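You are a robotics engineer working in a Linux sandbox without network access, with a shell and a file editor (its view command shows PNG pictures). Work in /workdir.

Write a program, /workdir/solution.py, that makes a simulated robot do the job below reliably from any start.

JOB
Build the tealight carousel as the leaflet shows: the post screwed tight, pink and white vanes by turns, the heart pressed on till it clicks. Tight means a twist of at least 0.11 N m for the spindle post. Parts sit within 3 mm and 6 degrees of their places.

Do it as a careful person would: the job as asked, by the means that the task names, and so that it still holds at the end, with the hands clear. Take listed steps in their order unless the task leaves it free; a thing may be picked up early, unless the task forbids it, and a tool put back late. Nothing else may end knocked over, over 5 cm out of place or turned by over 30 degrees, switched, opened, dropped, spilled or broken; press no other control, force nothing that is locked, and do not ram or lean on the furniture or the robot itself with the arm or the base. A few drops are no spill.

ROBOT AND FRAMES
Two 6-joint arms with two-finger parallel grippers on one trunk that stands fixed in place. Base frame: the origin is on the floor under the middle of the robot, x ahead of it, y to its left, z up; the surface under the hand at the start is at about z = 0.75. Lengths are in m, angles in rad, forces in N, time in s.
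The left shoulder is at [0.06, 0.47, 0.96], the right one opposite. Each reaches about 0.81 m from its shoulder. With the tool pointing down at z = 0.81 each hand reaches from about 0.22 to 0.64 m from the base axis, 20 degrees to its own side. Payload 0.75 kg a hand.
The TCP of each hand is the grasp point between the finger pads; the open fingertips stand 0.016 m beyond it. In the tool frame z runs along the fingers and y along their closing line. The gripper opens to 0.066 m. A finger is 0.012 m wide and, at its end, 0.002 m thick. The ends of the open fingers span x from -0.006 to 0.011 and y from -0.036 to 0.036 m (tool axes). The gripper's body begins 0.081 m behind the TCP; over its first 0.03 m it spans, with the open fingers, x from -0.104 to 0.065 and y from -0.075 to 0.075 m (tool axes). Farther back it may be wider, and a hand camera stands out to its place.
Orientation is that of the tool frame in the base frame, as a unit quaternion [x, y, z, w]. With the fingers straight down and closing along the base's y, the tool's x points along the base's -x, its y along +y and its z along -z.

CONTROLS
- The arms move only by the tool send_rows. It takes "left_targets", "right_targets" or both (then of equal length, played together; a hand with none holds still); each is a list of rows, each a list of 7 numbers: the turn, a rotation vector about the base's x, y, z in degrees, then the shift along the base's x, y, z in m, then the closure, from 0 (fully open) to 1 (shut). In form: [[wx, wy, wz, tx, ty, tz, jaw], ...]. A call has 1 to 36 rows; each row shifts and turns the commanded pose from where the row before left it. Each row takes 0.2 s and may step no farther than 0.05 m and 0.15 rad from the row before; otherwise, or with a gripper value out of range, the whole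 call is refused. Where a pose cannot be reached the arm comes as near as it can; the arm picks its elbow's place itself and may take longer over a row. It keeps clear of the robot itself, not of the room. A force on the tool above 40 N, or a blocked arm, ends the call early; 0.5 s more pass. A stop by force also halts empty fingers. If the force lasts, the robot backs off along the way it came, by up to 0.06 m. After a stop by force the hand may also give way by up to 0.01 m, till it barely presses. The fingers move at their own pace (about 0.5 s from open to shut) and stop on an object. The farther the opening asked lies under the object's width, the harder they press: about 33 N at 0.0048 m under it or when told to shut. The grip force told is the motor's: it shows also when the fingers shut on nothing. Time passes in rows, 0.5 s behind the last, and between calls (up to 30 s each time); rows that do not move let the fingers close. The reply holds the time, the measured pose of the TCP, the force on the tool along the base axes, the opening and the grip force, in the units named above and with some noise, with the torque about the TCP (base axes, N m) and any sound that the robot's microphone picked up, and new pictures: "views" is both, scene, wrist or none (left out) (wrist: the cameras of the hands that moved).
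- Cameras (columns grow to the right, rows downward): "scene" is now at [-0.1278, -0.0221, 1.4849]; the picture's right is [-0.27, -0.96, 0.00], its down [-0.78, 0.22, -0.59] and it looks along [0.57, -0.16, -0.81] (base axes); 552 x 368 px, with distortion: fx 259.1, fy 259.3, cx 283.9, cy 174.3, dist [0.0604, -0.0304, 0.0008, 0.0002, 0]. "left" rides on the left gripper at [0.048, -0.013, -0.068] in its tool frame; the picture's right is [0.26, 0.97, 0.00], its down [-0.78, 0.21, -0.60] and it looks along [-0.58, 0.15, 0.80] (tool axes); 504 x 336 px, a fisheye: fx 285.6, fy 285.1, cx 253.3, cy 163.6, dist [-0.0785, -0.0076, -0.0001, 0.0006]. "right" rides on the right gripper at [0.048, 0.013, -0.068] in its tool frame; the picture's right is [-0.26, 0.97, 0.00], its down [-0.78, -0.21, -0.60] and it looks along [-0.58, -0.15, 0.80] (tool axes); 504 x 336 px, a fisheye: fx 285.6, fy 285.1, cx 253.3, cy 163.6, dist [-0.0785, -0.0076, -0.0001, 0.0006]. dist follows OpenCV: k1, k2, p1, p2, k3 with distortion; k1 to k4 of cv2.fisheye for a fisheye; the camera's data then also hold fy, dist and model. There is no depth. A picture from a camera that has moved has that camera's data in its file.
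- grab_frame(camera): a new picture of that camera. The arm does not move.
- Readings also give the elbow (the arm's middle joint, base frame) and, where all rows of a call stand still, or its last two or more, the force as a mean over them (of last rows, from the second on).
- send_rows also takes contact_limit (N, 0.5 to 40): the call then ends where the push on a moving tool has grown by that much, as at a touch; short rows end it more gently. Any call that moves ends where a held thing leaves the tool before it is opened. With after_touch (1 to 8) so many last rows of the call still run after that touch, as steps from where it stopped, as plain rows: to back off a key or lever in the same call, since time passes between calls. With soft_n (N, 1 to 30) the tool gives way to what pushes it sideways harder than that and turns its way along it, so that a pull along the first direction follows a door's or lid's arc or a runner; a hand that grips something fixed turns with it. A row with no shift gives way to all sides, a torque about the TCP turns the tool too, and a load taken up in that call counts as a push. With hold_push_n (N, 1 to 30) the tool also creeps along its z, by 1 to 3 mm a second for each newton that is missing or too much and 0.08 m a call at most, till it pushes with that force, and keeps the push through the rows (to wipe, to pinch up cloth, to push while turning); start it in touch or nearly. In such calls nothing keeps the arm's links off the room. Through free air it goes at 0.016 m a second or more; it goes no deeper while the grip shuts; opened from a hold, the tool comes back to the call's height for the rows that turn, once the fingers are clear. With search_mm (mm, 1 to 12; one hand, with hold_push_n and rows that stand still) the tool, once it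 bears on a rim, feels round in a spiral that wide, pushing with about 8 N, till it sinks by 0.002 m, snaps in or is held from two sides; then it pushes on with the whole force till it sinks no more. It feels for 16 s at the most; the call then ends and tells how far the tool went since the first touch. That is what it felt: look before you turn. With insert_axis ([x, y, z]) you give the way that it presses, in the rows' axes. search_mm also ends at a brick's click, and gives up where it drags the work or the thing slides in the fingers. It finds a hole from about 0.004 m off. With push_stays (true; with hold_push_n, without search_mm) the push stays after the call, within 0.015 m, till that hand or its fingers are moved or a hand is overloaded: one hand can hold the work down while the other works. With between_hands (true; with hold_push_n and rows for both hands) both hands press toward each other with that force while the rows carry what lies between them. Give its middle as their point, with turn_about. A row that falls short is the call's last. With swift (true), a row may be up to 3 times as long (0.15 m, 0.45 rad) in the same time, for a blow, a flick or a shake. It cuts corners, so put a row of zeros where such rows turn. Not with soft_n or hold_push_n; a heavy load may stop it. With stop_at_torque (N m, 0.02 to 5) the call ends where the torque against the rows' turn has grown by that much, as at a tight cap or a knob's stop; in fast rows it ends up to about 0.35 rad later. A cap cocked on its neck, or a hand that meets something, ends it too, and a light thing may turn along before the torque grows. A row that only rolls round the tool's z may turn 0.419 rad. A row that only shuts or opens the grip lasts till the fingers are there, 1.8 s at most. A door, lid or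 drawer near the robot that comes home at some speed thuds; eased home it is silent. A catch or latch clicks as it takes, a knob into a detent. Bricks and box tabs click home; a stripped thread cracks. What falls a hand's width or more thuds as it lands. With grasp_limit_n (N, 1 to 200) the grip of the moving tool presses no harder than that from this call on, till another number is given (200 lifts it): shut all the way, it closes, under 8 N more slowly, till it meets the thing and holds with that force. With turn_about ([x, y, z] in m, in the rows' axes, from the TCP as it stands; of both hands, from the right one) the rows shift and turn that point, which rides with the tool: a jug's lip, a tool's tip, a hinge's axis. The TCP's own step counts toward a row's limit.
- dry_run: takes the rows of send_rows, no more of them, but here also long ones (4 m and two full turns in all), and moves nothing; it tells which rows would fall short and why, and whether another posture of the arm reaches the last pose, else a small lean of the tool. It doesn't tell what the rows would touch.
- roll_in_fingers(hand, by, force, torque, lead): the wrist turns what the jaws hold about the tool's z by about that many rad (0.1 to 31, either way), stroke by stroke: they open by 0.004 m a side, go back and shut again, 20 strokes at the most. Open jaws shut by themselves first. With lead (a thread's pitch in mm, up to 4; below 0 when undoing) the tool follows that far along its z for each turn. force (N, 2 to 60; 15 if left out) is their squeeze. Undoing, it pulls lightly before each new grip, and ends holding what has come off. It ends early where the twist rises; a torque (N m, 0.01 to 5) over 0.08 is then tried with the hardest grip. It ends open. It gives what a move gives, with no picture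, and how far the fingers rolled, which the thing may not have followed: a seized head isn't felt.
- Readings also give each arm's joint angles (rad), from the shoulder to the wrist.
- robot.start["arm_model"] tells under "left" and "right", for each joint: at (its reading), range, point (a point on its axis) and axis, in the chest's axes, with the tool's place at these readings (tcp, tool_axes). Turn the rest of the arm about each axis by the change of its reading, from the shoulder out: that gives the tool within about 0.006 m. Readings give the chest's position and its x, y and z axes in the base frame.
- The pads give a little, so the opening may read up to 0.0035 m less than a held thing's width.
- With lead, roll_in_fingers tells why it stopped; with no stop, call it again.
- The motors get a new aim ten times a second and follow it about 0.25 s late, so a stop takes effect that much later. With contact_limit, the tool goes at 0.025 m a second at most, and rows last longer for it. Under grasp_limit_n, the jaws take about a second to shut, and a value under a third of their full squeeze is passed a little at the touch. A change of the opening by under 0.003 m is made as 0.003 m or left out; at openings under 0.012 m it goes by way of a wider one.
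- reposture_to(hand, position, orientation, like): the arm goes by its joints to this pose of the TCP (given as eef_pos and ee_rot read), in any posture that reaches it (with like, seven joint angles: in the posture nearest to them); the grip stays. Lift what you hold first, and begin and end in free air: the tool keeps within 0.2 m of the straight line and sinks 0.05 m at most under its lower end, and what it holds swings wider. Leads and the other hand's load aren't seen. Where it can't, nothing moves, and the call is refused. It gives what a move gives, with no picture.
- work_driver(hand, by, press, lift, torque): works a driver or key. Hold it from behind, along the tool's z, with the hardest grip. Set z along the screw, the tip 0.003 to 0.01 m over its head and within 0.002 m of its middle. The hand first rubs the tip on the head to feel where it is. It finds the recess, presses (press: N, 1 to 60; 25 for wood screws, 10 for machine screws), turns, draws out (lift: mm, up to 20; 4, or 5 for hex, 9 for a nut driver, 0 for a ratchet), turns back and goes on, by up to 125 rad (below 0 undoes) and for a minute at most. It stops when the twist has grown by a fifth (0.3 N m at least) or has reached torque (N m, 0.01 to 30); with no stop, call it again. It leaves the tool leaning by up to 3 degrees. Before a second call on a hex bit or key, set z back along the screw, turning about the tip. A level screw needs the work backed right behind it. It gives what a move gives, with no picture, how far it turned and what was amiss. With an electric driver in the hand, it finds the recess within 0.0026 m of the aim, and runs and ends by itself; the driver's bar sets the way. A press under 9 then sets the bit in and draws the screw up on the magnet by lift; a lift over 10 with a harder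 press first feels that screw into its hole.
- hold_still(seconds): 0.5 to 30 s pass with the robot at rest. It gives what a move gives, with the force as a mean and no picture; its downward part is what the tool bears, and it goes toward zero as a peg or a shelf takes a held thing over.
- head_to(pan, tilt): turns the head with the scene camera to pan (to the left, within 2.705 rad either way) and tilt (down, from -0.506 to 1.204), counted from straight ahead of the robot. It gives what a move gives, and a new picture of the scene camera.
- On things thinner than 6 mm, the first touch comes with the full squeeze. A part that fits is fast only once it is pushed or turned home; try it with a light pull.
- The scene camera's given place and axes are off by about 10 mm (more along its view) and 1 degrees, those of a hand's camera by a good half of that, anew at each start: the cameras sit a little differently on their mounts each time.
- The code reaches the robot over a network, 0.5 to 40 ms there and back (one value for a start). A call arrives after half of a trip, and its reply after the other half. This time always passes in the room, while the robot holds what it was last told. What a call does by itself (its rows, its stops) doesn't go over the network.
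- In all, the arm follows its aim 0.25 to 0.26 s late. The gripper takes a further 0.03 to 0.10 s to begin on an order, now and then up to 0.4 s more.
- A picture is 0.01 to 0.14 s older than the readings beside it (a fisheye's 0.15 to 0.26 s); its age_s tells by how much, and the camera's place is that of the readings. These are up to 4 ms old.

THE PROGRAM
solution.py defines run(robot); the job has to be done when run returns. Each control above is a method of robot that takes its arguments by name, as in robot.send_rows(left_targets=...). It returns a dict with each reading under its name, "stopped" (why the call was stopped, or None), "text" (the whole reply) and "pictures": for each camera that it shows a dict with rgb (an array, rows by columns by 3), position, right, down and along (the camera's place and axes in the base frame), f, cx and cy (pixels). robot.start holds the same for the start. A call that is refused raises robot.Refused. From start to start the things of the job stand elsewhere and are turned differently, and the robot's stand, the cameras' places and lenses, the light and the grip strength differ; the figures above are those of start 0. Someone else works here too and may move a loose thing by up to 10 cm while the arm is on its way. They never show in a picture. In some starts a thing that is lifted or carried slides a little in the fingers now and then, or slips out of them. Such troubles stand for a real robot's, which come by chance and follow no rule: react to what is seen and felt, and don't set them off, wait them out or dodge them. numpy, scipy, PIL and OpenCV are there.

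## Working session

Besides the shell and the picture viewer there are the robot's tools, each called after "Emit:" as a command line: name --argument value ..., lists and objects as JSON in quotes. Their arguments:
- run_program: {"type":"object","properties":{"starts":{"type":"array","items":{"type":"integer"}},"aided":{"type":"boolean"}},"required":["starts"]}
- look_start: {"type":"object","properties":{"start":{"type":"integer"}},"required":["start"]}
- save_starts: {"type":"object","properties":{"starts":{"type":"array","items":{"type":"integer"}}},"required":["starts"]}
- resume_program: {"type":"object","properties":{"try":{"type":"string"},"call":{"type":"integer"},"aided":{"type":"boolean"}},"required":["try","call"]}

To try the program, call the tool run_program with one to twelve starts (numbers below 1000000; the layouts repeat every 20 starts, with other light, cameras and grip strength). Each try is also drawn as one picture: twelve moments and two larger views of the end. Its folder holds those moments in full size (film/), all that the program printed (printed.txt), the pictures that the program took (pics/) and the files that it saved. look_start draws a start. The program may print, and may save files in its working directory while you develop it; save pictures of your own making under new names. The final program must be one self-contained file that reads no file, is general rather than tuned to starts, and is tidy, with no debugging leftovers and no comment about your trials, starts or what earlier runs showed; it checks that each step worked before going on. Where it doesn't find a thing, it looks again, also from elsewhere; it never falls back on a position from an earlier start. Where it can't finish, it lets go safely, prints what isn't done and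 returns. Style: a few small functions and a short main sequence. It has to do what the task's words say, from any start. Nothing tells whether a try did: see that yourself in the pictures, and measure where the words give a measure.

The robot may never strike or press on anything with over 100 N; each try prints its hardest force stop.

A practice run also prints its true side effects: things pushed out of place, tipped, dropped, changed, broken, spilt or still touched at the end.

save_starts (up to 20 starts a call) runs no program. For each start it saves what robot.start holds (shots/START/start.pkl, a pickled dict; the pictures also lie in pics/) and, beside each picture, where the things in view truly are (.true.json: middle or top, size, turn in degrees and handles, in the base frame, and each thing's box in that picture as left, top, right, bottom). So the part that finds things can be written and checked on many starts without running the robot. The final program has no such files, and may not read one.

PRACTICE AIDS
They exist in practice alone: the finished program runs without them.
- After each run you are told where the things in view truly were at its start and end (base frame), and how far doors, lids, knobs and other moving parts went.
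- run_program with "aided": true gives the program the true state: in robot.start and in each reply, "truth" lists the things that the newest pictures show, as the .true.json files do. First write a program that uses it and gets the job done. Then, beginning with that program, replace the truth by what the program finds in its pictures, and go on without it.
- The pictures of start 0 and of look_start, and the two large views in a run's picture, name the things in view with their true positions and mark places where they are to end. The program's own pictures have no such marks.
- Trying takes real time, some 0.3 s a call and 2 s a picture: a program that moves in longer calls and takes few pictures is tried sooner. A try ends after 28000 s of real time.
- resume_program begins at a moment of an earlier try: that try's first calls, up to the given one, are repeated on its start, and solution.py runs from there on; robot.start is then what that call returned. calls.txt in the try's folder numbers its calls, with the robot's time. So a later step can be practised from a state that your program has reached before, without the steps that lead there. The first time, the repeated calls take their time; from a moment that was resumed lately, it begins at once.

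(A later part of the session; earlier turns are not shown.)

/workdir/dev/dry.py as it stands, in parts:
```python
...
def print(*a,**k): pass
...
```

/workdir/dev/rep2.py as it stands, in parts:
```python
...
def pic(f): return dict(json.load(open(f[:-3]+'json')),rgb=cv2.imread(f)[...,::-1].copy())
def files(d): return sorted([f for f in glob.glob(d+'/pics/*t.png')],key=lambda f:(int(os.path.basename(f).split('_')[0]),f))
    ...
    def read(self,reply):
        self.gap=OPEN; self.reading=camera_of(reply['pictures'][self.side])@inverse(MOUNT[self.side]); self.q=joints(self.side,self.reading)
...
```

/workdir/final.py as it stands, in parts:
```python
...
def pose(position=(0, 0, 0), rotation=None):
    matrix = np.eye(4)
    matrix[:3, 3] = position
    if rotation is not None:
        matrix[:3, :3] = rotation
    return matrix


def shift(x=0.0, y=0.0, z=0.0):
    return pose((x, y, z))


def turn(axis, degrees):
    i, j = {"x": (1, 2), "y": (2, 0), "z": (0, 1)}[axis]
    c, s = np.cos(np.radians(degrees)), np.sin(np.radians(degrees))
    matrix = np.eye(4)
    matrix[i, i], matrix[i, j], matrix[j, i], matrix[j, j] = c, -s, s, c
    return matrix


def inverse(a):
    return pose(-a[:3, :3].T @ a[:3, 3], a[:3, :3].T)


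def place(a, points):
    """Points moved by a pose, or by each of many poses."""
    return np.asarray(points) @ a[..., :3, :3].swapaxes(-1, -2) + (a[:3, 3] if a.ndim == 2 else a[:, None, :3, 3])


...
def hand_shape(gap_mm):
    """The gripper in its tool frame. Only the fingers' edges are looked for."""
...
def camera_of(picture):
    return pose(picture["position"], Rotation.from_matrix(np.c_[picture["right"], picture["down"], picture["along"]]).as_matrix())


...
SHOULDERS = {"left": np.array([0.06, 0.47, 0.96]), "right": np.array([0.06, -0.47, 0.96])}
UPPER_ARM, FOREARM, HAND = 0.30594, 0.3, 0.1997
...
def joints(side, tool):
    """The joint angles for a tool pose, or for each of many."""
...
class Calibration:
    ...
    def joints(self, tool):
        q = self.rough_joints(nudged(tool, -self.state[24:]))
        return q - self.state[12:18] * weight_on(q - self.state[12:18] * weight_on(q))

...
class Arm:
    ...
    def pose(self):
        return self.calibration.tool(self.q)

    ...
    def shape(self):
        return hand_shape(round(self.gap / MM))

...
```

```bash
cd /workdir; cat src/f_cell.py src/h_skills.py
```

```text
# ---------------------------------------------------------------- the work cell (origin: on the board under the plinth)

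WORKING_RANGE = np.array([[-85, -90, 25, -125, 13, -162], [85, 78, 150, 125, 120, 162]])


def strain(q, slack=0):
    """How awkward a posture is; infinite where it lies more than slack outside the arm's working range."""
    _, _, elbow, twist, pitch, roll = np.moveaxis(q, -1, 0)
    works = np.all((q > WORKING_RANGE[0] - slack) & (q < WORKING_RANGE[1] + slack), -1)
    cost = 3 * ramp(-elbow, -50, -25) ** 2 + 3 * ramp(-pitch, -30, -13) ** 2 + (twist / 90) ** 2 + (roll / 160) ** 4
    return np.where(works, cost, np.inf)


def viewpoint(target, rotation, distance):
    """The tool pose from which the hand's camera sees the target just beyond the fingertips."""
    return pose(target) @ rotation @ shift(*-(np.array([0.048, 0, -0.068]) + distance * unit(np.array([-0.42, 0, 0.9]))))


def parked(arm):
    sign = np.sign(arm.shoulder[1])
    return pose(arm.shoulder * [1, 1, 0] + [0.26, -0.02 * sign, 0.25]) @ aim(-5 * sign, 0)


def find_board(view, guess, doubt):
    """The pose near guess that puts the teal board and the gap of its plinth where the picture has them."""
    grid = np.mgrid[-232:193:14, -420:421:14].reshape(2, -1).T
    radius = np.linalg.norm(grid, axis=1)
    spots = np.c_[grid, 12.0 * (radius < 84)] * MM
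    teal = (np.abs(grid - [-20, 0]) < [170, 380]).all(1) & (radius > 84)
    weights = np.where(teal, 1.0, -1.0) * np.where(np.abs(radius - 84) < 30, 3, 1)
    return search(lambda poses: view.evidence("teal", place(poses, spots)) @ weights, guess, doubt, 8, 300)


class Cell:
    """The two arms and what is known of the things on the board."""

    def __init__(self, robot):
        self.robot, self.plinth, self.parts = robot, Part(KINDS["plinth"], np.eye(4)), []
        picture = robot.head_to(pan=0.0, tilt=0.9)["pictures"]["scene"]
        view = View(picture, camera_of(picture), white_balance(picture))
        self.base = inverse(find_board(view, shift(0.5, 0, 0.759), spread((70, 100, 0.1), (0.01, 0.01, 8))))
        self.arms = {side: Arm(robot, side, self.base) for side in SHOULDERS}

    def other(self, arm):
        return self.arms["left" if arm.side == "right" else "right"]

    def loose(self, *names):
        return [part for part in self.parts if part.kind.name in names and not part.fitted]

    def fitted(self, *names):
        return [part for part in self.parts if part.kind.name in names and part.fitted]

    def room_for(self, shape, at, enough, ignoring=()):
        parts = [(p.shape, p.pose) for p in self.parts if p not in ignoring and not p.held]
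        for thing in [(FIXTURES, np.eye(4)), (TRUNK, self.base)] + parts:
            enough = clearance(shape, at, *thing, enough)
        return enough

    def bulk(self, arm, tool):
        """The forearm, the hand and its load at a tool pose."""
        return arm.limbs(tool, arm.gap) + [(p.shape, tool @ p.at) for p in self.parts if p.on is arm]

    def leeway(self, arm, tool, enough):
        """How far the hand and its load keep from everything at a tool pose; the other hand counts as wider than it is."""
        other = self.other(arm)
        for load in self.bulk(arm, tool):
            enough = self.room_for(*load, enough)
            for thing in self.bulk(other, other.pose):
                enough = clearance(*load, *thing, enough + 0.025) - 0.025
        return enough

    def route(self, arm, goal):
        """The joint angles that take the hand to a pose in free air, straight or by way of higher places; None where none do."""
        def clear_of(tool, back, height):
            tool, inward = tool @ shift(z=-back), unit((arm.shoulder - tool[:3, 3]) * [1, 1, 0])
            options = [arm.calibration.joints(pose(height * UP + k * inward) @ tool) for k in (0, 0.02, 0.05, 0.1)]
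            above = next((q for q in options if q[2] > 25), options[-1])
            return [arm.calibration.joints(tool)] * bool(back) + [above] * bool(height)

        def passable(path, margin):
            return all(self.leeway(arm, arm.calibration.tool(q), margin + MM) >= margin for start, end in zip(path, path[1:])
                       for q in np.linspace(start, end, int(np.abs(end - start).max() / 2.5) + 2)[1:])

        ends = min(self.leeway(arm, tool, 0.02) for tool in (arm.pose, goal))
        heights = sorted(itertools.product((0, 0.04, 0.09, 0.16, 0.24), repeat=2), key=sum)
        for back, margin, (first, last) in itertools.product((0, 0.06), (ends - 3 * MM, min(ends - 3 * MM, 6 * MM)), heights):
            path = [arm.q, *clear_of(arm.pose, back, first), *clear_of(goal, back, last)[::-1], arm.calibration.joints(goal)]
            if passable(path, margin):
                return path[1:]
        return None

    def travel(self, arm, goal):
        if not self.visit(arm, [goal]):
            arm.mishaps.append(arm.calibration.joints(goal))
            raise Trouble("the %s arm finds no free way" % arm.side)

    def visit(self, arm, goals):
        """Takes the hand to the first of the poses to which there is a free way. Returns whether there was one."""
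        path = next(filter(None, (self.route(arm, goal) for goal in itertools.islice(goals, 4))), None)
        if path:
            arm.swing(path)
        return bool(path)

    def park(self, arm):
        """Takes the hand aside. Where the other hand bars the way, that goes first."""
        if np.linalg.norm(difference(parked(arm), arm.pose)[:3]) > 0.03 and not self.visit(arm, [parked(arm)]):
            for hand in (self.other(arm), arm):
                self.travel(hand, parked(hand))

    def look(self, *arms):
        """Takes a picture with each of these hands and tunes their calibration by it."""
        reply = self.robot.send_rows(views="wrist", **{arm.side + "_targets": [[0.0] * 6 + [arm.jaw]] for arm in arms})
        for arm in self.arms.values():
            arm.read(reply)
        return [self.register(arm, reply["pictures"][arm.side]) for arm in arms]

    def register(self, arm, picture):
        known = arm.calibration
        if not known.pictures:
            known.gains = white_balance(picture)
        view = View(picture, np.eye(4), known.gains)
        if known.pictures < 6 and arm.gap > 0.06:
            known.learn(view, arm.shape, known.lens, (5, 3, 2) if known.pictures else (30, 20, 12, 8, 5, 3, 2))

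        def camera(state):
            return known.tool(arm.q, state) @ known.lens(state)

        view.pose = camera(known.state)
        view.screens = [(a.shape, a.pose) for a in self.arms.values()] + [(p.shape, p.pose) for p in self.parts]
        if not known.pictures:
            doubt = known.doubt
            known.learn(view, KIT, camera, (12, 8, 5, 3, 2), find_board(view, np.eye(4), 3 * known.expected(camera)[1]))
            known.doubt = doubt
        found = known.learn(view, BOARD if self.parts else KIT, camera, (16, 12, 8, 5, 3, 2) if known.pictures < 4 else (5, 3, 2))
        view.found = found  # dev
        note("       reg", arm.side, "%.2f" % found.support, found.count, difference(found.pose, np.eye(4))[:3] * 1000)  # dev
        view.screens = [(a.shape, a.pose) for a in self.arms.values()]
        known.pictures += found.support > 0.3
        return view

    def survey(self, variety):
        """Pictures of the whole board, beginning with the plinth. With variety they are taken from other places."""
        views = []
        for arm in self.arms.values():
            self.park(self.other(arm))
            arm.grip(OPEN)
            sign, towards = np.sign(arm.shoulder[1]), heading(-arm.shoulder)
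            stations = [(0, 0, towards, 18, 0, 0.27), (0, 0, towards, 25, 60, 0.25), (0, 0, towards + 25 * sign, 20, -60, 0.25),
                        (-140, 90, towards / 2, -8, 0, 0.27), (-130, 280, 0, -10, 0, 0.27), (-30, 340, -50 * sign, -15, 0, 0.27),
                        (40, 310, 0, -5, 0, 0.27), (-10, 180, towards, -5, 0, 0.27), (70, 110, towards, 12, 0, 0.28)]
            stations = stations + variety * RANDOM.normal(0, [45, 45, 20, 6, 20, 0], (len(stations), 6))
            for x, y, azimuth, tilt, roll, distance in stations:
                options = [viewpoint([x * MM, sign * y * MM, 0], aim(azimuth, tilt + more, roll), distance + farther)
                           for farther in (0, 0.04, 0.08) for more in (0, 6, 12, 20)]
                easy = (tool for tool in options if strain(arm.calibration.joints(tool)) < 3)
                if self.visit(arm, (tool for tool in easy if self.leeway(arm, tool, 0.021) > 0.02)):
                    views += self.look(arm)
        return views


# ---------------------------------------------------------------- picking up and putting down

IN_HAND = spread(0.7, 0.8), spread(2.5, 5)
SLACK = {"plinth": spread((2, 2, 0.1), (0.05, 0.05, 2)), "post": spread(1.5, (0.3, 0.3, 0.1)),
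         "hub": spread((1, 1, 0.5), (1.5, 1.5, 6))}
FROM_ABOVE = -20, -5, 10, 25


def sight(cell, views, part, *doubts, or_at=()):
    """Corrects the part's pose by these pictures, with the first doubt that will do. Returns whether they show it there."""
    screens = [(BOARD, np.eye(4))] + [(p.shape, p.pose) for p in cell.parts if p is not part]
    on_board = not part.on and not on_plinth(cell, part) or part is cell.plinth
    shape = part.shape
    if shape is TEALIGHT:
        shape = CUP if views and (inverse(part.pose) @ views[0].pose)[2, 3] < 0 else shape if on_board else WAX
    fits = [fit(views, shape, guess, doubt, (12, 8, 5, 3, 2) if doubt[0, 0] > 2 * MM ** 2 else (5, 3, 2), screens)
            for doubt in doubts for guess in (*or_at, part.pose)]
    found = next(found for found in fits if found.support >= max(other.support for other in fits) - 0.1)
    show(cell, views, part, found, shape)  # dev
    seen = found.support > (max(part.kind.sure - 0.3, 0.4) if on_board else 0.28) and found.count > 20
    if seen:
        part.put(found.pose, part.on)
    return seen


def insist(cell, views, part, *doubts):
    if not sight(cell, views, part, *doubts):
        raise Trouble("the %s is not where it should be" % part.kind.name)


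def watch(cell, arm, spot, across, nearest=0.16, tilts=(10, 22, 34, 46), elsewhere=False):
    """Takes this hand's camera to a place from which it sees the spot at a good angle to another line of sight."""
    def clear(k):
        hidden = np.any([shape.hides(place(inverse(at), around), place(inverse(at), eyes[k]), 0) for shape, at in screens], 0)
        return hidden.sum() < 2 and cell.leeway(arm, tools[k], 0.016) > 0.015

    tools = np.array([viewpoint(spot, aim(azimuth, tilt, roll), nearest + farther)
                      for azimuth in range(0, 360, 15) for tilt in tilts for roll in (-30, 0, 30)
                      for farther in (0, 0.03, 0.07, 0.12, 0.18)])
    eyes = (tools @ arm.calibration.lens())[:, :3, 3]
    angles, distances = arm.calibration.rough_joints(tools), np.linalg.norm(eyes - spot, axis=1)
    costs = (0.3 * strain(angles) + np.abs(angles - arm.q).max(1) / 150 + 15 * distances + 5 * (distances > nearest + 0.095)
             + 3 * (unit(eyes - spot) @ unit(across)) ** 2 + 10 * elsewhere * (unit(eyes - spot) @ unit(arm.eye - spot) > 0.93))
    screens = cell.bulk(cell.other(arm), cell.other(arm).pose)[:1] + [(p.shape, p.pose) for p in cell.fitted(*VANE_NAMES)]
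    around = spot + 6 * MM * np.array([[1, 0, 0.3], [-1, 0, 0.3], [0, 1, 0.3], [0, -1, 0.3]])
    if not cell.visit(arm, (tools[k] for k in np.argsort(costs)[:np.isfinite(costs).sum()] if clear(k))):
        raise Trouble("the %s hand finds no place to look from" % arm.side)


def close_in(part, arm, grasp, tool):
    """Brings the open fingers round the part, straight along their length, and shuts them."""
    arm.line(tool @ shift(z=-0.012))
    arm.trim(tool @ shift(z=-0.012), TIP, (1.5, 3))
    arm.line(tool)
    arm.trim(tool, TIP, (1.2, 1.0), 3)
    if np.linalg.norm(place(tool, TIP) - place(arm.pose, TIP)) > 4 * MM:
        raise Trouble("the fingers do not get round the %s" % part.kind.name)
    arm.grip(0, part.kind.force)
    note("gripped", part.kind.name, arm.side, arm.gap, grasp.width, arm.reply[arm.side + "_gripper_force"], difference(arm.pose, tool) * 1000)  # dev
    if not -min(4 * MM, 0.7 * grasp.width) < arm.gap - grasp.width < 2.5 * MM:
        raise Trouble("the fingers missed the %s" % part.kind.name)
    part.at = nudged(np.eye(4), difference(inverse(arm.pose) @ tool, np.eye(4)) * [1, 0, 1, 0, 1, 0]) @ inverse(grasp.tool)
    part.on, part.grasp, part.source = arm, grasp, tool @ inverse(grasp.tool)


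def take_hold(cell, part, carry):
    """Looks at the part from close by and grasps it."""
    arm, hold = carry.arm, carry.roll @ carry.grasp.tool
    cell.park(cell.other(arm))
    arm.grip(OPEN)
    watch(cell, arm, part.middle, (part.pose @ hold)[:3, :3] @ [-0.42, 0, 0.9], tilts=FROM_ABOVE)
    views = cell.look(arm)
    insist(cell, views, part, spread(3, 6))
    arm.grip(max(carry.gap, 0.04))
    cell.travel(arm, part.pose @ hold @ shift(z=-0.05))
    views += cell.look(arm)
    insist(cell, views[1:], part, spread(1, 2))
    insist(cell, views, part, spread(1.5, 4))
    arm.grip(carry.gap)
    close_in(part, arm, carry.grasp, part.pose @ hold)


def pick(cell, part, carry):
    take_hold(cell, part, carry)
    carry.arm.line(LIFTS[-1] @ carry.arm.pose, free=False)
    insist(cell, cell.look(carry.arm), part, *IN_HAND)


def back_off(arm):
    arm.grip(arm.gap + 10 * MM)
    arm.line(arm.pose @ shift(z=-0.045), free=False)


def let_go(part, on=None):
    arm = part.on
    part.put(part.pose, on)
    back_off(arm)


def lay_down(cell, part, at):
    """Puts the held part on the board."""
    arm = part.on
    cell.travel(arm, shift(z=0.04) @ at @ inverse(part.at))
    sight(cell, cell.look(arm), part, *IN_HAND)
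    tool, hand = at @ inverse(part.at), hand_shape(round(arm.gap / MM) + 10).corners
    if not np.isfinite(strain(arm.calibration.joints(tool))) or place(tool, hand)[:, 2].min() < -3 * MM:
        tool = at @ part.grasp.tool
    floor = max(place(at, part.shape.corners)[:, 2].min(), 0)
    tool[2, 3] += floor - place(tool, np.r_[hand, place(part.at, part.shape.corners)])[:, 2].min()
    arm.line(shift(z=0.005) @ tool)
    arm.trim(shift(z=MM) @ tool, TIP, (4, 0.8), 4)
    note("  laying", difference(part.pose, at) * 1000, np.array(arm.reply[arm.side + "_ft_force"]))  # dev
    let_go(part)
    find_again(cell, arm, part)


def find_again(cell, arm, part):
    """Finds out how a part that this hand has just left has come to rest."""
    arm.grip(OPEN)
    views = cell.look(arm)
    watch(cell, arm, part.middle, arm.eye - part.middle, tilts=FROM_ABOVE)
    views += cell.look(arm)
    options = [weigh(views, part.kind, part.pose)] + examine(views, part.kind, part.middle * [1, 1, 0])
    found = max(options, key=lambda option: option[0])[2]
    show(cell, views, part, found, part.shape)  # dev
    if found.support < part.kind.sure - 0.1:
        raise Trouble("the %s has not stayed where it was put" % part.kind.name)
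    part.put(found.pose)
    checkpoint(cell, "laid")  # dev


def way_out(cell, part):
    """The carry that takes a part towards a free spot well off the plinth."""
    spots = [at for at in resting_places(cell, part) if abs(place(at, part.shape.middle)[1] - cell.plinth.middle[1]) > 0.19
             and np.linalg.norm(place(at, part.shape.middle) - part.middle) > 0.1]
    return plan(cell, part, spots, fitting=False)


def free_up(cell, part):
    """Moves the part aside or, where no hand gets at it, the neighbour that is in the way. Returns whether it could."""
    for other in sorted(cell.loose(*list(KINDS)[1:]), key=lambda other: np.linalg.norm(other.middle - part.middle))[:4]:
        thinned = copy.copy(cell)
        thinned.parts = [p for p in cell.parts if p is part or p is not other]
        if way_out(thinned, part) and (carry := way_out(cell, other)):
            note("clear away", other.kind.name, carry.arm.side, other.pose[:3, 3] * 1000, carry.to[:3, 3] * 1000)  # dev
            pick(cell, other, carry)
            lay_down(cell, other, carry.to)
            return True
    return False


def ways_to_shove(cell, part):
    """The arm, its pose with the shut fingertips just behind the part, and the shift that takes it to the open board."""
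    def clear(arm, tool, way):
        stops = (tool, []), (tool @ shift(z=-0.04), []), (way @ tool, [part]), (way @ tool @ shift(z=-0.04), [part])
        return all(cell.room_for(*limb, 4 * MM, ignoring) > 2 * MM for at, ignoring in stops for limb in arm.limbs(at, 0))

    centre = place(part.pose, np.mean([place(grasp.tool, TIP) for grasp in part.kind.grasps], 0))
    towards = heading([0, 0.25 * np.sign(centre[1] - cell.plinth.middle[1]), 0] - centre)
    for skew in sorted(range(-120, 121, 20), key=abs):
        track = pose(centre * [1, 1, 0]) @ turn("z", towards + skew)
        along, points = track[:3, 0], place(inverse(track) @ part.pose, part.shape.points)
        stages = [pose(length * along + 3 * MM * UP) @ part.pose for length in (0.015, 0.03, 0.045)]
        if all(cell.room_for(part.shape, at, MM, [part]) > 0 for at in stages):
            behind = place(track, [points[np.abs(points[:, 1]) < 0.012, 0].min(), 0, points[:, 2].min() + 5 * MM])
            options = [(arm, pose(behind - gap * along) @ aim(azimuth, tilt, roll) @ pose(-TIP), pose((gap + 0.04) * along))
                       for arm in cell.arms.values() for gap in (0.012, 0.022) for azimuth in range(0, 360, 15)
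                       for tilt in (10, 25, 40, 50, 60) for roll in EITHER_WAY]
            costs = [strain(arm.calibration.rough_joints(np.array([tool, way @ tool]))).sum() for arm, tool, way in options]
            yield from (options[k] for k in np.argsort(costs) if costs[k] < 8 and clear(*options[k]))


def shove(cell, part):
    """Slides a part that no grasp gets at over the board. Returns whether it could."""
    arm, tool, way = next(ways_to_shove(cell, part), (None, None, None))
    if not arm:
        return False
    note("drag", part.kind.name, arm.side, part.middle * 1000, way[:3, 3] * 1000, angle(tool[:3, 2], -UP))  # dev
    cell.park(cell.other(arm))
    arm.grip(OPEN)
    watch(cell, arm, part.middle, [1, 0, 0], tilts=(10, 25, 40, 55))
    before = part.middle
    insist(cell, cell.look(arm), part, spread(3, 6))
    tool = pose(part.middle - before) @ tool
    arm.grip(0)
    cell.travel(arm, tool @ shift(z=-0.04))
    arm.line(tool)
    arm.trim(tool, TIP, (2, 1.5), 3)
    arm.line(way @ tool, free=False, pace=0.004)
    note("  dragged", (way @ tool - arm.pose)[:3, 3] * 1000, np.array(arm.reply[arm.side + "_ft_force"]))  # dev
    part.put(pose(0.04 * unit(way[:3, 3])) @ part.pose)
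    arm.line(arm.pose @ shift(z=-0.04), free=False)
    find_again(cell, arm, part)
    return True


def prepare(cell, name, goals):
    """A loose part of this name and the carry that takes it to a goal, after as many new grasps as that needs."""
    parts = [part for part in cell.loose(name) if on_plinth(cell, part)] or cell.loose(name)
    if not parts:
        raise Trouble("a %s is missing" % name)
    for _ in range(8):
        part, carry = next(((part, carry) for part in parts if (carry := plan(cell, part, goals))), (parts[0], None))
        if not carry:
            if free_up(cell, part) or shove(cell, part):
                continue
            break
        note("plan", part.kind.name, carry.arm.side, carry.final, [g is carry.grasp for g in part.kind.grasps].index(True), "gap", carry.gap, "roll %d" % heading(carry.roll[1:, 1]), part.pose[:3, 3] * 1000, "%d" % heading(part.pose[2, [2, 1]]), carry.to[:3, 3] * 1000, "%d" % heading(carry.to[2, [2, 1]]))  # dev
        if carry.final:
            return part, carry
        pick(cell, part, carry)
        lay_down(cell, part, carry.to)
        parts = [part]
    raise Trouble("no grasp takes a %s to its place" % name)


# ---------------------------------------------------------------- fitting a part onto another

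def measure(cell, arm, part, base, goal):
    """How far the part at this hand is from a pose on the base, by the pictures of both hands."""
    for last in (False, False, True):
        views = cell.look(*cell.arms.values())
        if sight(cell, views, base, SLACK[base.kind.name]):
            screens = [(p.shape, p.pose) for p in cell.parts if p is not base]
            for view in views:
                seen = fit([view], base.shape, base.pose, spread(0.5, 0.1), (3, 2), screens)
                view.pose = base.pose @ inverse(seen.pose) @ view.pose
            if sight(cell, views, part, *IN_HAND, or_at=[] if part.held else [base.pose @ goal]):
                note("  miss", difference(part.pose, base.pose @ goal) * [1000, 1000, 1000, 57.3, 57.3, 57.3])  # dev
                return difference(part.pose, base.pose @ goal)
        if not last:
            watch(cell, cell.other(arm), part.pose[:3, 3], arm.eye - part.pose[:3, 3], elsewhere=True)
    raise Trouble("the %s or the %s is not where it should be" % (part.kind.name, base.kind.name))


def align(cell, part, base, goal, within):
    """Brings the held part to within so many mm of a pose on the base."""
    arm = part.on
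    for _ in range(5):
        miss = measure(cell, arm, part, base, goal)
        tool, askew = base.pose @ goal @ inverse(part.at), np.linalg.norm(miss[3:]) > np.radians(2)
        if np.isinf(strain(arm.calibration.joints(tool), 8)) or cell.room_for(arm.shape, tool, MM, [part]) < -2 * MM:
            raise Trouble("the %s has shifted too far in the fingers" % part.kind.name)
        if askew:
            arm.line(tool)
        if not arm.trim(tool, part.at[:3, 3], (within, 1.2), 10):
            arm.relax()
        elif np.linalg.norm(miss[:2]) < 1.5 * MM and not askew:
            return


def hover(cell, part, base, goal, depth):
    """Takes the held part over its place on the base, which is so deep, and has the other hand watch."""
    arm, wanted = part.on, base.pose @ goal
    cell.travel(arm, shift(z=depth + 0.03) @ wanted @ inverse(part.at))
    arm.line(shift(z=depth + 0.007) @ wanted @ inverse(part.at))
    mouth = wanted[:3, 3] + depth * UP * ("vane" not in part.kind.name)
    watch(cell, cell.other(arm), mouth, arm.eye - mouth)


def lower(part, goal, tries):
    """Lets the held part down, too softly to harm what it meets. Returns whether it got as low as the goal."""
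    for _ in range(tries):
        part.on.slide(goal[:3, 3] - part.pose[:3, 3] - MM * UP, part.at[:3, 3], free=False)
        note("    lower", (part.pose - goal)[:3, 3] * 1000, np.array(part.on.reply[part.on.side + "_ft_force"]))  # dev
        if part.pose[2, 3] < goal[2, 3] + 0.5 * MM:
            return True
    return False


def bear_down(part, forces, done):
    """Presses on the held part with one force after the other till it is done, and eases off."""
    arm = part.on
    for newtons in forces:
        if done():
            break
        arm.press(arm.q, part.at[:3, 3], newtons)
        note("    press", newtons, part.pose[:3, 3] * 1000, arm.reply[arm.side + "_mean force"])  # dev
    arm.press(arm.q, part.at[:3, 3], 0.4)


def insert(cell, part, base, goal, depth):
    """Gets the held part into the mouth of its place. A hand that meets the rim slides on outward, so it aims a little short."""
    arm = part.on
    carry = Carry(arm, part.grasp, min(part.grasp.width + 10 * MM, OPEN), np.eye(4), goal, True)

    def entered():
        miss = difference(part.pose, base.pose @ goal)
        part.begun = carry if np.linalg.norm(miss[:2]) < 3 * MM and miss[2] < depth - 2 * MM else None
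        return part.begun

    hover(cell, part, base, goal, depth)
    for attempt in range(6):
        short = 0.8 * MM * unit((arm.shoulder - base.middle) * [1, 1, 0]) @ base.pose[:3, :3]
        align(cell, part, base, pose(short + (depth + 2.2 * MM) * UP) @ goal, 0.5)
        checkpoint(cell, "aligned")  # dev
        lower(part, base.pose @ shift(z=depth - 3.5 * MM) @ goal, 3)
        if not entered() and (attempt > 1 or part.shape is not POST):
            bear_down(part, (2, 4), entered)
            if not entered():
                arm.feel(part.at[:3, 3])
                entered()
        miss = measure(cell, arm, part, base, goal)
        if entered():
            return
        arm.line(shift(z=depth + 0.008 - miss[2]) @ arm.pose, free=False)
    raise Trouble("the %s does not go in" % part.kind.name)


def seated(cell, arm, part, base, goal, within=1.6):
    """Whether the part sits in its place, no more than so many mm too high."""
    miss = measure(cell, arm, part, base, goal)
    part.fitted = np.linalg.norm(miss[:2]) < 2.5 * MM and miss[2] < within * MM and np.linalg.norm(miss[3:5]) < np.radians(6)
    note("DONE" if part.fitted else "NOT SEATED", part.kind.name, part.at[:3, 3] * 1000, truth(cell, part.kind.name), truth(cell, "plinth"))  # dev
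    checkpoint(cell, part.kind.name)  # dev
    return part.fitted


def leave(cell, part, base, goal, within=1.6):
    """Lets the part go. Returns whether it sits in its place."""
    arm = part.on
    let_go(part, base)
    return seated(cell, arm, part, base, goal, within)


def push_home(cell, part, base, goal):
    """Sinks a part that has entered its place. Where it binds, the fingers let go and take a fresh hold."""
    arm = part.on
    for _ in range(3):
        if not lower(part, base.pose @ goal, 2):
            bear_down(part, (2, 5, 8), lambda: part.pose[2, 3] < (base.pose @ goal)[2, 3] + 0.5 * MM)
        if leave(cell, part, base, goal):
            return
        close_in(part, arm, part.grasp, part.pose @ part.grasp.tool)
    raise Trouble("the %s does not sit in its place" % part.kind.name)
```

```bash
cd /workdir; cat src/i_steps.py src/j_main.py; grep -n "TRUNK\|FIXTURES\|FOREARM_SHAPE\|def hand_shape" -A6 src/b_shapes.py | head -90
```

```text
# ---------------------------------------------------------------- the leaflet's steps

POST_SET, POST_HOME = shift(z=28.8 * MM), shift(z=21.5 * MM)
HUB_HOME, HEART_HOME = shift(z=97.7 * MM), shift(z=24.1 * MM)


def vacant(base, seats, parts):
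    return [seat for seat in seats if all(np.linalg.norm((base.pose @ seat - part.pose)[:3, 3]) > 0.01 for part in parts)]


def engage(cell, name, base, seats, depth, choose=None):
    """Brings a part of this name into the mouth of a seat, unless one was left there. Returns it, still held, and the seat."""
    for part in cell.loose(name):
        if part.begun:
            take_hold(cell, part, part.begun)
            return part, part.begun.to
    part, carry = prepare(cell, name, seats)
    seat = choose(carry.to) if choose else inverse(base.pose) @ carry.to
    pick(cell, part, carry)
    insert(cell, part, base, seat, depth)
    return part, seat


def fallen_in(cell, name, seats):
    """Whether a part of this name has fallen into one of these seats on the plinth and sits there as it should."""
    for part, seat in itertools.product(cell.loose(name), seats):
        if np.linalg.norm((part.pose - cell.plinth.pose @ seat)[:3, 3]) < 4 * MM:
            first, second = cell.arms.values()
            cell.park(second)
            watch(cell, first, part.middle, [1, 0, 0])
            watch(cell, second, part.middle, first.eye - part.middle)
            part.put(part.pose, cell.plinth)
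            return seated(cell, first, part, cell.plinth, seat)
    return False


def seat_tealight(cell):
    """Lets a tealight go just over a ring. One that catches on the ring is taken up and aimed more to its low side."""
    rings = vacant(cell.plinth, RINGS, cell.fitted("tealight"))
    if fallen_in(cell, "tealight", rings):
        return
    tealight, carry = prepare(cell, "tealight", [cell.plinth.pose @ ring @ yaw for ring in rings for yaw in about(0, 20)])
    seat = inverse(cell.plinth.pose) @ carry.to
    pick(cell, tealight, carry)
    hover(cell, tealight, cell.plinth, seat, 6.4 * MM)
    above, higher = shift(z=8.5 * MM) @ seat, carry.grasp._replace(tool=shift(z=3.5 * MM) @ carry.grasp.tool)
    for _ in range(5):
        align(cell, tealight, cell.plinth, above, 0.45)
        if leave(cell, tealight, cell.plinth, seat):
            return
        above = shift(*5.5 * MM * tealight.at[:2, 2]) @ above
        close_in(tealight, carry.arm, higher, tealight.pose @ higher.tool)
        carry.arm.line(shift(z=0.012) @ carry.arm.pose, free=False)
    raise Trouble("the tealight does not sit in its ring")


def stand_post(cell):
    if not fallen_in(cell, "post", [POST_SET]):
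        post, seat = engage(cell, "post", cell.plinth, [cell.plinth.pose @ POST_SET @ yaw for yaw in about(0, 15)], 4.5 * MM)
        push_home(cell, post, cell.plinth, seat)


def arc(arm, centre, hold, start, end):
    """The joint angles that take a hold round an upright axis."""
    azimuths = np.linspace(start, end, int(abs(end - start) / 6) + 2)[1:]
    return [arm.calibration.joints(pose(centre) @ turn("z", azimuth) @ hold) for azimuth in azimuths]


def window(arm, centre, hold, widest=60):
    """The first and last azimuth at which the arm can keep a hold round an upright axis."""
    azimuths = heading(centre - arm.shoulder) + np.arange(-widest, widest + 1, 5)
    fair = azimuths[strain(arm.calibration.rough_joints(np.array([pose(centre) @ turn("z", a) @ hold for a in azimuths]))) < 3]
    return (fair[0], fair[-1]) if len(fair) else (0, 0)


COLLAR = pinches((2, 0, 81), 24.2, LEVEL, [45])[0]


def stroke(cell, arm, post, start, end, force, look=False):
    """Goes back with open fingers, measures the post if asked to, grips its collar and turns it."""
    arm.grip(COLLAR.width + 12 * MM)
    views = cell.look(arm) if look else []
    arm.swing(arc(arm, post.pose[:3, 3], COLLAR.tool, heading(arm.pose[:3, 2]), start))
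    if look:
        views += cell.look(arm)
        insist(cell, views, cell.plinth, SLACK["plinth"])
        insist(cell, views, post, SLACK["post"])
    centre = post.pose[:3, 3]
    arm.trim(pose(centre) @ turn("z", start) @ COLLAR.tool, TIP, (1.2, 2), 2)
    arm.grip(0, force)
    if abs(arm.gap - COLLAR.width) > 3 * MM or arm.reply[arm.side + "_gripper_force"] < force - 5:
        raise Trouble("the fingers do not hold the post")
    note("  stroke", force, arm.reply[arm.side + "_gripper_force"], post.at[:3, 3] * 1000, arm.gap, truth(cell, "post"), truth(cell, "plinth"))  # dev
    arm.swing(arc(arm, centre, COLLAR.tool, start, end), free=False, rest=False)


def screw_post(cell):
    """Runs the post down with a light grip till it sinks no more, then tightens it with a grip that slips at about 0.2 N m."""
    post = cell.fitted("post")[0]
    arm = max(cell.arms.values(), key=lambda arm: np.ptp(window(arm, post.pose[:3, 3], COLLAR.tool)))
    end, start = window(arm, post.pose[:3, 3], COLLAR.tool)
    middle, height = (start + end) / 2, np.inf
    cell.park(cell.other(arm))
    arm.grip(COLLAR.width + 12 * MM)
    tool = pose(post.pose[:3, 3]) @ turn("z", middle) @ COLLAR.tool
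    cell.travel(arm, tool @ shift(z=-0.04))
    arm.line(tool)
    for _ in range(10):
        stroke(cell, arm, post, start, end, 7, look=True)
        if height - 0.5 * MM < post.at[2, 3] < POST_HOME[2, 3] + MM:
            break
        height = post.at[2, 3]
        for _ in range(int(380 / (start - end))):
            stroke(cell, arm, post, start, end, 7)
    else:
        raise Trouble("the post does not screw down")
    for _ in range(2):
        stroke(cell, arm, post, middle + 20, middle - 20, 20)
    back_off(arm)
    note("SCREWED", truth(cell, "post"), truth(cell, "plinth"))  # dev
    checkpoint(cell, "screwed")  # dev


def set_hub(cell):
    """The hub is set so that a hole faces each arm as nearly as can be."""
    post = cell.fitted("post")[0]
    between = turn("z", np.mean([heading(post.middle - arm.shoulder) for arm in cell.arms.values()]))
    hub, seat = engage(cell, "hub", post, [pose(post.pose[:3, 3]) @ HUB_HOME @ between @ yaw for yaw in about(30, 60)], 39.5 * MM)
    push_home(cell, hub, post, seat)


PUSHERS = [turn("z", -0.2 * skew) @ pose([-0.07, 0, 0.008]) @ aim(skew, 45) @ pose(-TIP) for skew in (0, -22, 22)]


def spin(cell, hub, degrees):
    """Turns the rotor by up to so many degrees, by pushing a vane with the shut fingertips. Returns whether one was in reach."""
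    way, centre, options = np.sign(degrees), hub.pose[:3, 3], []
    for pusher, arm, vane in itertools.product(PUSHERS, cell.arms.values(), cell.fitted(*VANE_NAMES)):
        first, last = window(arm, centre, pusher, 75)
        gap = wrap(heading(-vane.pose[:3, 0]) - 30 * way)
        start = np.clip(gap, first - 5, last + 5)
        if abs(start - gap) < 5:
            options.append((min(abs(degrees) + 14, way * ((last if way > 0 else first) - start)), arm, pusher, start))
    reach, arm, pusher, start = max(options, key=lambda option: option[0], default=(0, None, None, 0))
    if reach < 18:
        return False
    cell.park(cell.other(arm))
    arm.grip(0)
    tool, end = pose(centre) @ turn("z", start) @ pusher, start + way * reach
    cell.travel(arm, tool @ shift(z=-0.055))
    arm.line(tool)
    arm.swing([q for q in arc(arm, centre, pusher, start, end) for _ in range(2)] + arc(arm, centre, pusher, end, end - 10 * way))
    hub.put(pose(centre) @ turn("z", way * (reach - 14)) @ pose(-centre) @ hub.pose, hub.on)
    arm.line(arm.pose @ shift(z=-0.055))
    arm.grip(OPEN)
    note("spun", arm.side, degrees, start, reach, heading(hub.pose[:3, 0]))  # dev
    watch(cell, arm, hub.middle, [1, 0, 0], nearest=0.2)
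    find_rotor(cell, cell.look(arm), hub)
    note("spun to", heading(hub.pose[:3, 0]), truth(cell, "hub"))  # dev
    checkpoint(cell, "spun")  # dev
    return True


def find_rotor(cell, views, hub):
    """Finds out how the rotor stands, by its vanes first and then by the hub."""
    yaws = np.array([turn("z", yaw) for yaw in sorted(range(-51, 52, 3), key=abs)])
    scores = sum(coverage(views, part.shape, hub.pose @ yaws @ part.at) for part in cell.parts if part.on is hub)
    hub.at = hub.at @ yaws[np.argmax(scores)]
    insist(cell, views, hub, SLACK["hub"])


def vane_seats(cell, centre):
    """Where a vane sits when it points at a shoulder: there the pushes of that arm do not turn the hub."""
    return [pose(centre) @ turn("z", heading(arm.shoulder - centre)) @ SOCKETS[0] for arm in cell.arms.values()]


def present(cell, hub, holes, seat):
    """Turns the rotor till one of the holes stands near the seat, always keeping a vane on the near side to turn it by."""
    def effort(option):
        if not vanes or abs(option[1]) < 16:
            return abs(option[1])
        pushed = np.r_[np.linspace(-30 * np.sign(option[1]), option[1] - 16 * np.sign(option[1]), 90), option[1]]
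        farthest = np.abs(wrap(pushed[:, None] + [heading(-vane.pose[:3, 0]) for vane in vanes])).min(1).max()
        return abs(option[1]) + 100 * max(farthest - 100, 0)

    vanes = cell.fitted(*VANE_NAMES)
    for _ in range(9):
        ways = [wrap(heading(seat[:3, 0]) - heading((hub.pose @ hole)[:3, 0])) for hole in holes]
        hole, way = min(((hole, way + more) for hole, way in zip(holes, ways) for more in (0, 360, -360)), key=effort)
        if not vanes or abs(way) < 16 or not spin(cell, hub, way):
            return hole
    raise Trouble("the rotor does not stay where it is turned")


def fit_vane(cell, name):
    """Pink vanes go into every other hole, white ones into the rest."""
    hub, vanes = cell.fitted("hub")[0], cell.fitted(*VANE_NAMES)
    holes = vacant(hub, SOCKETS, vanes)
    if vanes and name == "pink vane":
        holes = [hole for hole in holes if abs(angle(hole[:3, 0], vanes[0].at[:3, 0]) - 120) < 30]
    vane, hole = engage(cell, name, hub, vane_seats(cell, hub.pose[:3, 3]), 13 * MM, partial(present, cell, hub, holes))
    push_home(cell, vane, hub, hole)


def heart_seats(cell, centre):
    return [pose(centre) @ pose(rotation=cell.plinth.pose[:3, :3]) @ HEART_HOME @ yaw for yaw in about(90, 180)]


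def press_heart(cell):
    """Presses the heart on ever harder till it clicks, and checks that it is down once the fingers are off it."""
    hub = cell.fitted("hub")[0]
    for arm in cell.arms.values():
        arm.clicked = False
    heart, seat = engage(cell, "heart", hub, heart_seats(cell, hub.pose[:3, 3]), 15 * MM)
    arm = heart.on
    for _ in range(3):
        bear_down(heart, (2, 5, 8, 11, 13, 15, 17, 20), lambda: arm.clicked)
        if leave(cell, heart, hub, seat, within=1.1 if arm.clicked else 0.5):
            return
        arm.clicked = False
        close_in(heart, arm, heart.grasp, heart.pose @ heart.grasp.tool)
    raise Trouble("the heart does not click home")


def make_room(cell):
    """Moves aside the vanes and the heart where the growing carousel would keep the hands from them."""
    centre = (cell.plinth.pose @ POST_HOME @ HUB_HOME)[:3, 3]
    for part in cell.loose(*LAST_PARTS):
        goals = (heart_seats if part.kind.name == "heart" else vane_seats)(cell, centre)
        for _ in range(3):
            if plan(cell, part, goals) or not free_up(cell, part):
                break


# ---------------------------------------------------------------- starting afresh after trouble

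def put_aside(cell, part):
    """Puts the held part on a free spot of the board as it is held, or else back where it lay."""
    arm, grasp = part.on, part.grasp
    poses = np.array([at @ rolled(roll) for roll in part.kind.rolls for at in resting_places(cell, part)])
    gap = min(grasp.width + 11 * MM, OPEN)
    costs = hold_costs(poses, arm, grasp, gap, np.full(len(poses), 2 * MM)) + np.arange(len(poses)) / len(poses)
    for k in np.argsort(costs)[:np.isfinite(costs).sum()]:
        if graspable(cell, [part], poses[k], arm, grasp, gap, 3 * MM, rotor=True):
            return lay_down(cell, part, poses[k])
    return lay_down(cell, part, part.source)


def free_hands(cell):
    """Puts down what a hand still holds and takes the hands into free air."""
    for part in [part for part in cell.parts if part.held]:
        arm = part.on
        arm.grip(0, part.kind.force)
        if arm.gap < 0.3 * part.grasp.width:
            cell.parts.remove(part)
            back_off(arm)
            arm.line(shift(z=0.03) @ arm.pose, free=False)
        elif part.begun:
            let_go(part, cell.plinth if part.kind.name not in LAST_PARTS else cell.fitted("hub")[0])
        else:
            arm.line(shift(z=0.05) @ arm.pose, free=False)
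            sight(cell, cell.look(arm), part, *IN_HAND, spread(5, 15))
            put_aside(cell, part)
    for arm in cell.arms.values():
        if cell.leeway(arm, arm.pose, 0.013) < 0.012:
            back_off(arm)


def find_plinth(cell, views):
    plinth = cell.plinth
    if not sight(cell, views, plinth, SLACK["plinth"]):
        rough = search(lambda poses: coverage(views, PLINTH, poses), plinth.pose, spread((50, 50, 0.1), 0.01), 6, 120)
        fits = [fit(views, PLINTH, rough @ turn("z", yaw), spread((6, 6, 0.1), (0.05, 0.05, 8)), (16, 12, 8, 5, 3, 2))
                for yaw in range(-45, 45, 15)]
        plinth.put(max(fits, key=lambda found: found.support).pose)
        insist(cell, views, plinth, SLACK["plinth"])


def take_stock(cell):
    """Finds out anew where everything is. What is not found is looked for again from other places."""
    first, views = not cell.parts, []
    for arm in cell.arms.values():
        arm.calibration.loosen()
    for round_ in range(3):
        fresh = cell.survey(variety=round_ > 0 or not first)
        views += fresh
        if round_ == 0:
            cell.parts = cell.parts or [cell.plinth]
            find_plinth(cell, views)
            for hub in cell.fitted("hub"):
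                find_rotor(cell, views, hub)
            cell.parts[1:] = [p for p in cell.parts[1:] if p.fitted or on_plinth(cell, p) and sight(cell, views, p, spread(3, 6))]
        for view in fresh:
            view.screens += [(part.shape, part.pose) for part in cell.parts if part.fitted]
        cell.parts += find_parts(views, cell.parts, fallen=not first)
        note("stock", round_, len(cell.parts), [(p.kind.name, np.round(p.middle[:2] * 1000).tolist(), round(p.found[1].support, 2)) for p in cell.parts if not p.fitted and hasattr(p, "found")])  # dev
        if len(cell.parts) == sum(kind.count for kind in KINDS.values()):
            break
    checkpoint(cell, "stock")  # dev


# ---------------------------------------------------------------- the main sequence

SETBACKS = Trouble, ArithmeticError, LookupError, ValueError
STEPS = ([("a tealight in its ring", seat_tealight)] * 4
         + [("room round the plinth", make_room), ("the post on its stud", stand_post), ("the post screwed tight", screw_post),
            ("the hub on the spindle", set_hub), ("room under the rotor", make_room)]
         + [("a " + name + " in the hub", partial(fit_vane, name=name)) for name in VANE_NAMES for _ in range(3)]
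         + [("the heart pressed on", press_heart)])


def attempt(cell, name, step):
    """Takes a step; after any trouble it frees the hands, looks round anew and tries again. Returns whether it is done."""
    for again in range(8):
        try:
            if again or not cell.parts:
                free_hands(cell)
                take_stock(cell)
            note("STEP", name)  # dev
            step(cell)
            return True
        except (*SETBACKS, cell.robot.Refused) as trouble:
            print("Trouble with %s: %s" % (name, trouble))
            note("TROUBLE", trouble, traceback.format_exc().replace("\n", " | ")[-900:])  # dev
            checkpoint(cell, "trouble")  # dev
            for arm in cell.arms.values():
                arm.mishaps.append(arm.q)
    return False


def withdraw(cell):
    """Lets go of everything and takes the hands clear."""
    with contextlib.suppress(*SETBACKS, cell.robot.Refused):
        free_hands(cell)
    for arm in cell.arms.values():
        with contextlib.suppress(*SETBACKS, cell.robot.Refused):
            arm.grip(OPEN)
            cell.park(arm)


def run(robot):
    cell, steps = Cell(robot), list(STEPS)
    while steps and attempt(cell, *steps[0]):
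        steps.pop(0)
    withdraw(cell)
    print("Not done: " + "; ".join(name for name, _ in steps) if steps else "The carousel is built.")
120:def hand_shape(gap_mm):
121-    """The gripper in its tool frame. Only the fingers' edges are looked for."""
122-    pieces = [Piece(box(-30, 28, -75, 75), -110, -72, spacing=6), Piece(box(-40, 38, -36, 36), -140, -76, spacing=6),
123-              Piece(box(36, 63, -26, 26), -102, -70, spacing=6), Piece(box(-111, -40, -23, 23), -145, -95, spacing=6),
124-              Piece(box(-32, 30, -36, 36), -230, -140, spacing=10)]
125-    for sign in (1, -1):
126-        def section(x0, x1, y0, y1):
--
156:FOREARM_SHAPE = Shape(Piece(circle(34, 6), 0, 310, spacing=20))
157-VANES = {colour: vane_shape(colour) for colour in ("pink", "white")}
158-ROOM = Shape(Piece(box(-190, 150, -380, 380), -30, -2, spacing=100), Piece(box(-400, 500, -600, 600), -200, -11, spacing=200),
159-             Piece(box(235, 400, -280, 280), -9, 275, spacing=30))
160:FIXTURES = Shape(*ROOM.pieces, *STANDS)
161:TRUNK = Shape(Piece(box(-100, 165, -600, 600), 600, 855, spacing=200))
```

```bash
cd /workdir; cat dev/rep2.py; ls runs/047_start121/pics | sed -n 1,5p; python -c "
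import json;d=json.load(open('runs/047_start121/pics/576_right.json'));print(d)"; ls runs/047_start121/film
```

```text
"""replays surveys from the saved pictures of any run"""
exec(open('/workdir/dev/wrap.py').read())
import sys
note=lambda *a:0; checkpoint=lambda *a:0; show=lambda *a:0
_c=restore(None,'/workdir/runs/042_start86/ck_41.pkl'); MOUNT={h:a.calibration.mount for h,a in _c.arms.items()}
def pic(f): return dict(json.load(open(f[:-3]+'json')),rgb=cv2.imread(f)[...,::-1].copy())
def files(d): return sorted([f for f in glob.glob(d+'/pics/*t.png')],key=lambda f:(int(os.path.basename(f).split('_')[0]),f))
def begin(d):
    class R:
        def head_to(s,**k): return dict(pictures=dict(scene=pic(d+'/pics/001_scene.png')))
        start=dict(pictures={h:pic(d+'/pics/000_%s.png'%h) for h in SHOULDERS})
    def read(self,reply):
        self.gap=OPEN; self.reading=camera_of(reply['pictures'][self.side])@inverse(MOUNT[self.side]); self.q=joints(self.side,self.reading)
    Arm.read=read
    return Cell(R())
def feed(cell,f):
    side='left' if 'left' in os.path.basename(f) else 'right'; arm=cell.arms[side]; p=pic(f); q=arm.q
    arm.read(dict(pictures={side:p})); arm.calibration.forget(np.linalg.norm(arm.q-q)); o=cell.other(arm); o.q=o.calibration.joints(parked(o))
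    v=cell.register(arm,p); v.side=side; v.file=f; v.raw=p['rgb'].astype(np.float32); return v
def first_survey(d):
    cell=begin(d); F=files(d)[2:]; L=[]; 
    for side in ('left','right'):
        k=0
        while F and side in os.path.basename(F[0]) and k<9: L.append(F.pop(0)); k+=1
    return cell,[feed(cell,f) for f in L]
000_left.json
000_left.png
000_right.json
000_right.png
000_scene.json
{'position': [0.4095, -0.3881, 0.8116], 'right': [-0.7995, 0.1769, 0.5741], 'down': [0.5749, -0.052, 0.8166], 'along': [0.1743, 0.9828, -0.0601], 'f': 285.6, 'cx': 253.3, 'cy': 163.6, 'fy': 285.1, 'dist': [-0.0785, -0.0076, -0.0001, 0.0006], 'model': 'fisheye', 'age_s': 0.247}
00_0s.png
01_44s.png
02_116s.png
03_211s.png
04_327s.png
05_508s.png
06_740s.png
07_920s.png
08_1132s.png
09_1472s.png
10_1815s.png
11_2219s.png
```

```bash
cd /workdir; export OMP_NUM_THREADS=1; cat > dev/t90.py <<'E'
exec(open('/workdir/dev/rep2.py').read())
np.set_printoptions(precision=3,suppress=True,linewidth=170)
for d,lo,hi in (('runs/047_start121',570,582),('runs/047_start114',980,1000)):
    for f in files(d):
        n=int(os.path.basename(f).split('_')[0])
        if lo<=n<=hi:
            side='left' if 'left' in os.path.basename(f) else 'right'
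            p=pic(f); T=camera_of(p)@inverse(MOUNT[side]); q=joints(side,T)
            el=pose(SHOULDERS[side])@turn('z',q[0])@turn('y',q[1])@shift(z=UPPER_ARM)
            wr=T[:3,3]-HAND*T[:3,2]
            H=place(T,hand_shape(40).corners)
            print(os.path.basename(f),'tcp',T[:3,3],'z',T[:3,2],'x',T[:3,0],'q',q.round(0),'wrist',wr,'elbow',el[:3,3],'low',H[H[:,2].argmin()],'minx',H[H[:,0].argmin()])
E
python dev/t90.py
```

```text
570_right.png tcp [ 0.424 -0.332  0.826] z [-0.22   0.329 -0.918] x [ 0.046 -0.937 -0.347] q [ 10.  37.  93.  24.  62. -99.] wrist [ 0.468 -0.398  1.01 ] elbow [ 0.242 -0.438  1.203] low [ 0.442 -0.332  0.805] minx [ 0.365 -0.336  0.917]
573_right.png tcp [ 0.415 -0.27   0.846] z [ 0.112 -0.352 -0.929] x [ 0.741 -0.593  0.314] q [ 39.  37.  88. -22.  65. -89.] wrist [ 0.393 -0.2    1.031] elbow [ 0.203 -0.354  1.205] low [ 0.43  -0.259  0.827] minx [ 0.301 -0.17   0.95 ]
576_right.png tcp [ 0.424 -0.306  0.807] z [-0.203  0.819 -0.537] x [-0.341 -0.573 -0.745] q [   0.   49.   96.   60.   71. -116.] wrist [ 0.464 -0.47   0.914] elbow [ 0.292 -0.47   1.159] low [ 0.438 -0.299  0.784] minx [ 0.36  -0.379  0.854]
982_left.png tcp [0.337 0.257 0.82 ] z [ 0.481  0.654 -0.585] x [-0.808  0.589 -0.006] q [-62.  44. 100.  49.  74. -57.] wrist [0.241 0.127 0.936] elbow [0.159 0.282 1.18 ] low [0.33  0.262 0.793] minx [0.19  0.108 0.925]
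984_left.png tcp [0.401 0.273 0.833] z [-0.31   0.308 -0.899] x [ 0.399 -0.817 -0.417] q [ -33.   47.   75.    5.   84. -152.] wrist [0.463 0.211 1.012] elbow [0.248 0.349 1.169] low [0.419 0.281 0.813] minx [0.347 0.238 0.92 ]
```

```bash
cd /workdir; rm -f v/*.png; python - <<'E'
import cv2
im=cv2.imread('runs/047_start121/film/08_1132s.png'); print(im.shape)
cv2.imwrite('v/a.png',cv2.resize(im,None,fx=1.5,fy=1.5,interpolation=cv2.INTER_CUBIC) if im.shape[1]<800 else im)
E
ls runs/047_start114/film
```

```text
(400, 640, 3)
00_0s.png
01_49s.png
02_125s.png
03_205s.png
04_324s.png
05_498s.png
06_823s.png
07_1019s.png
08_1257s.png
09_1551s.png
10_1909s.png
11_2258s.png
```

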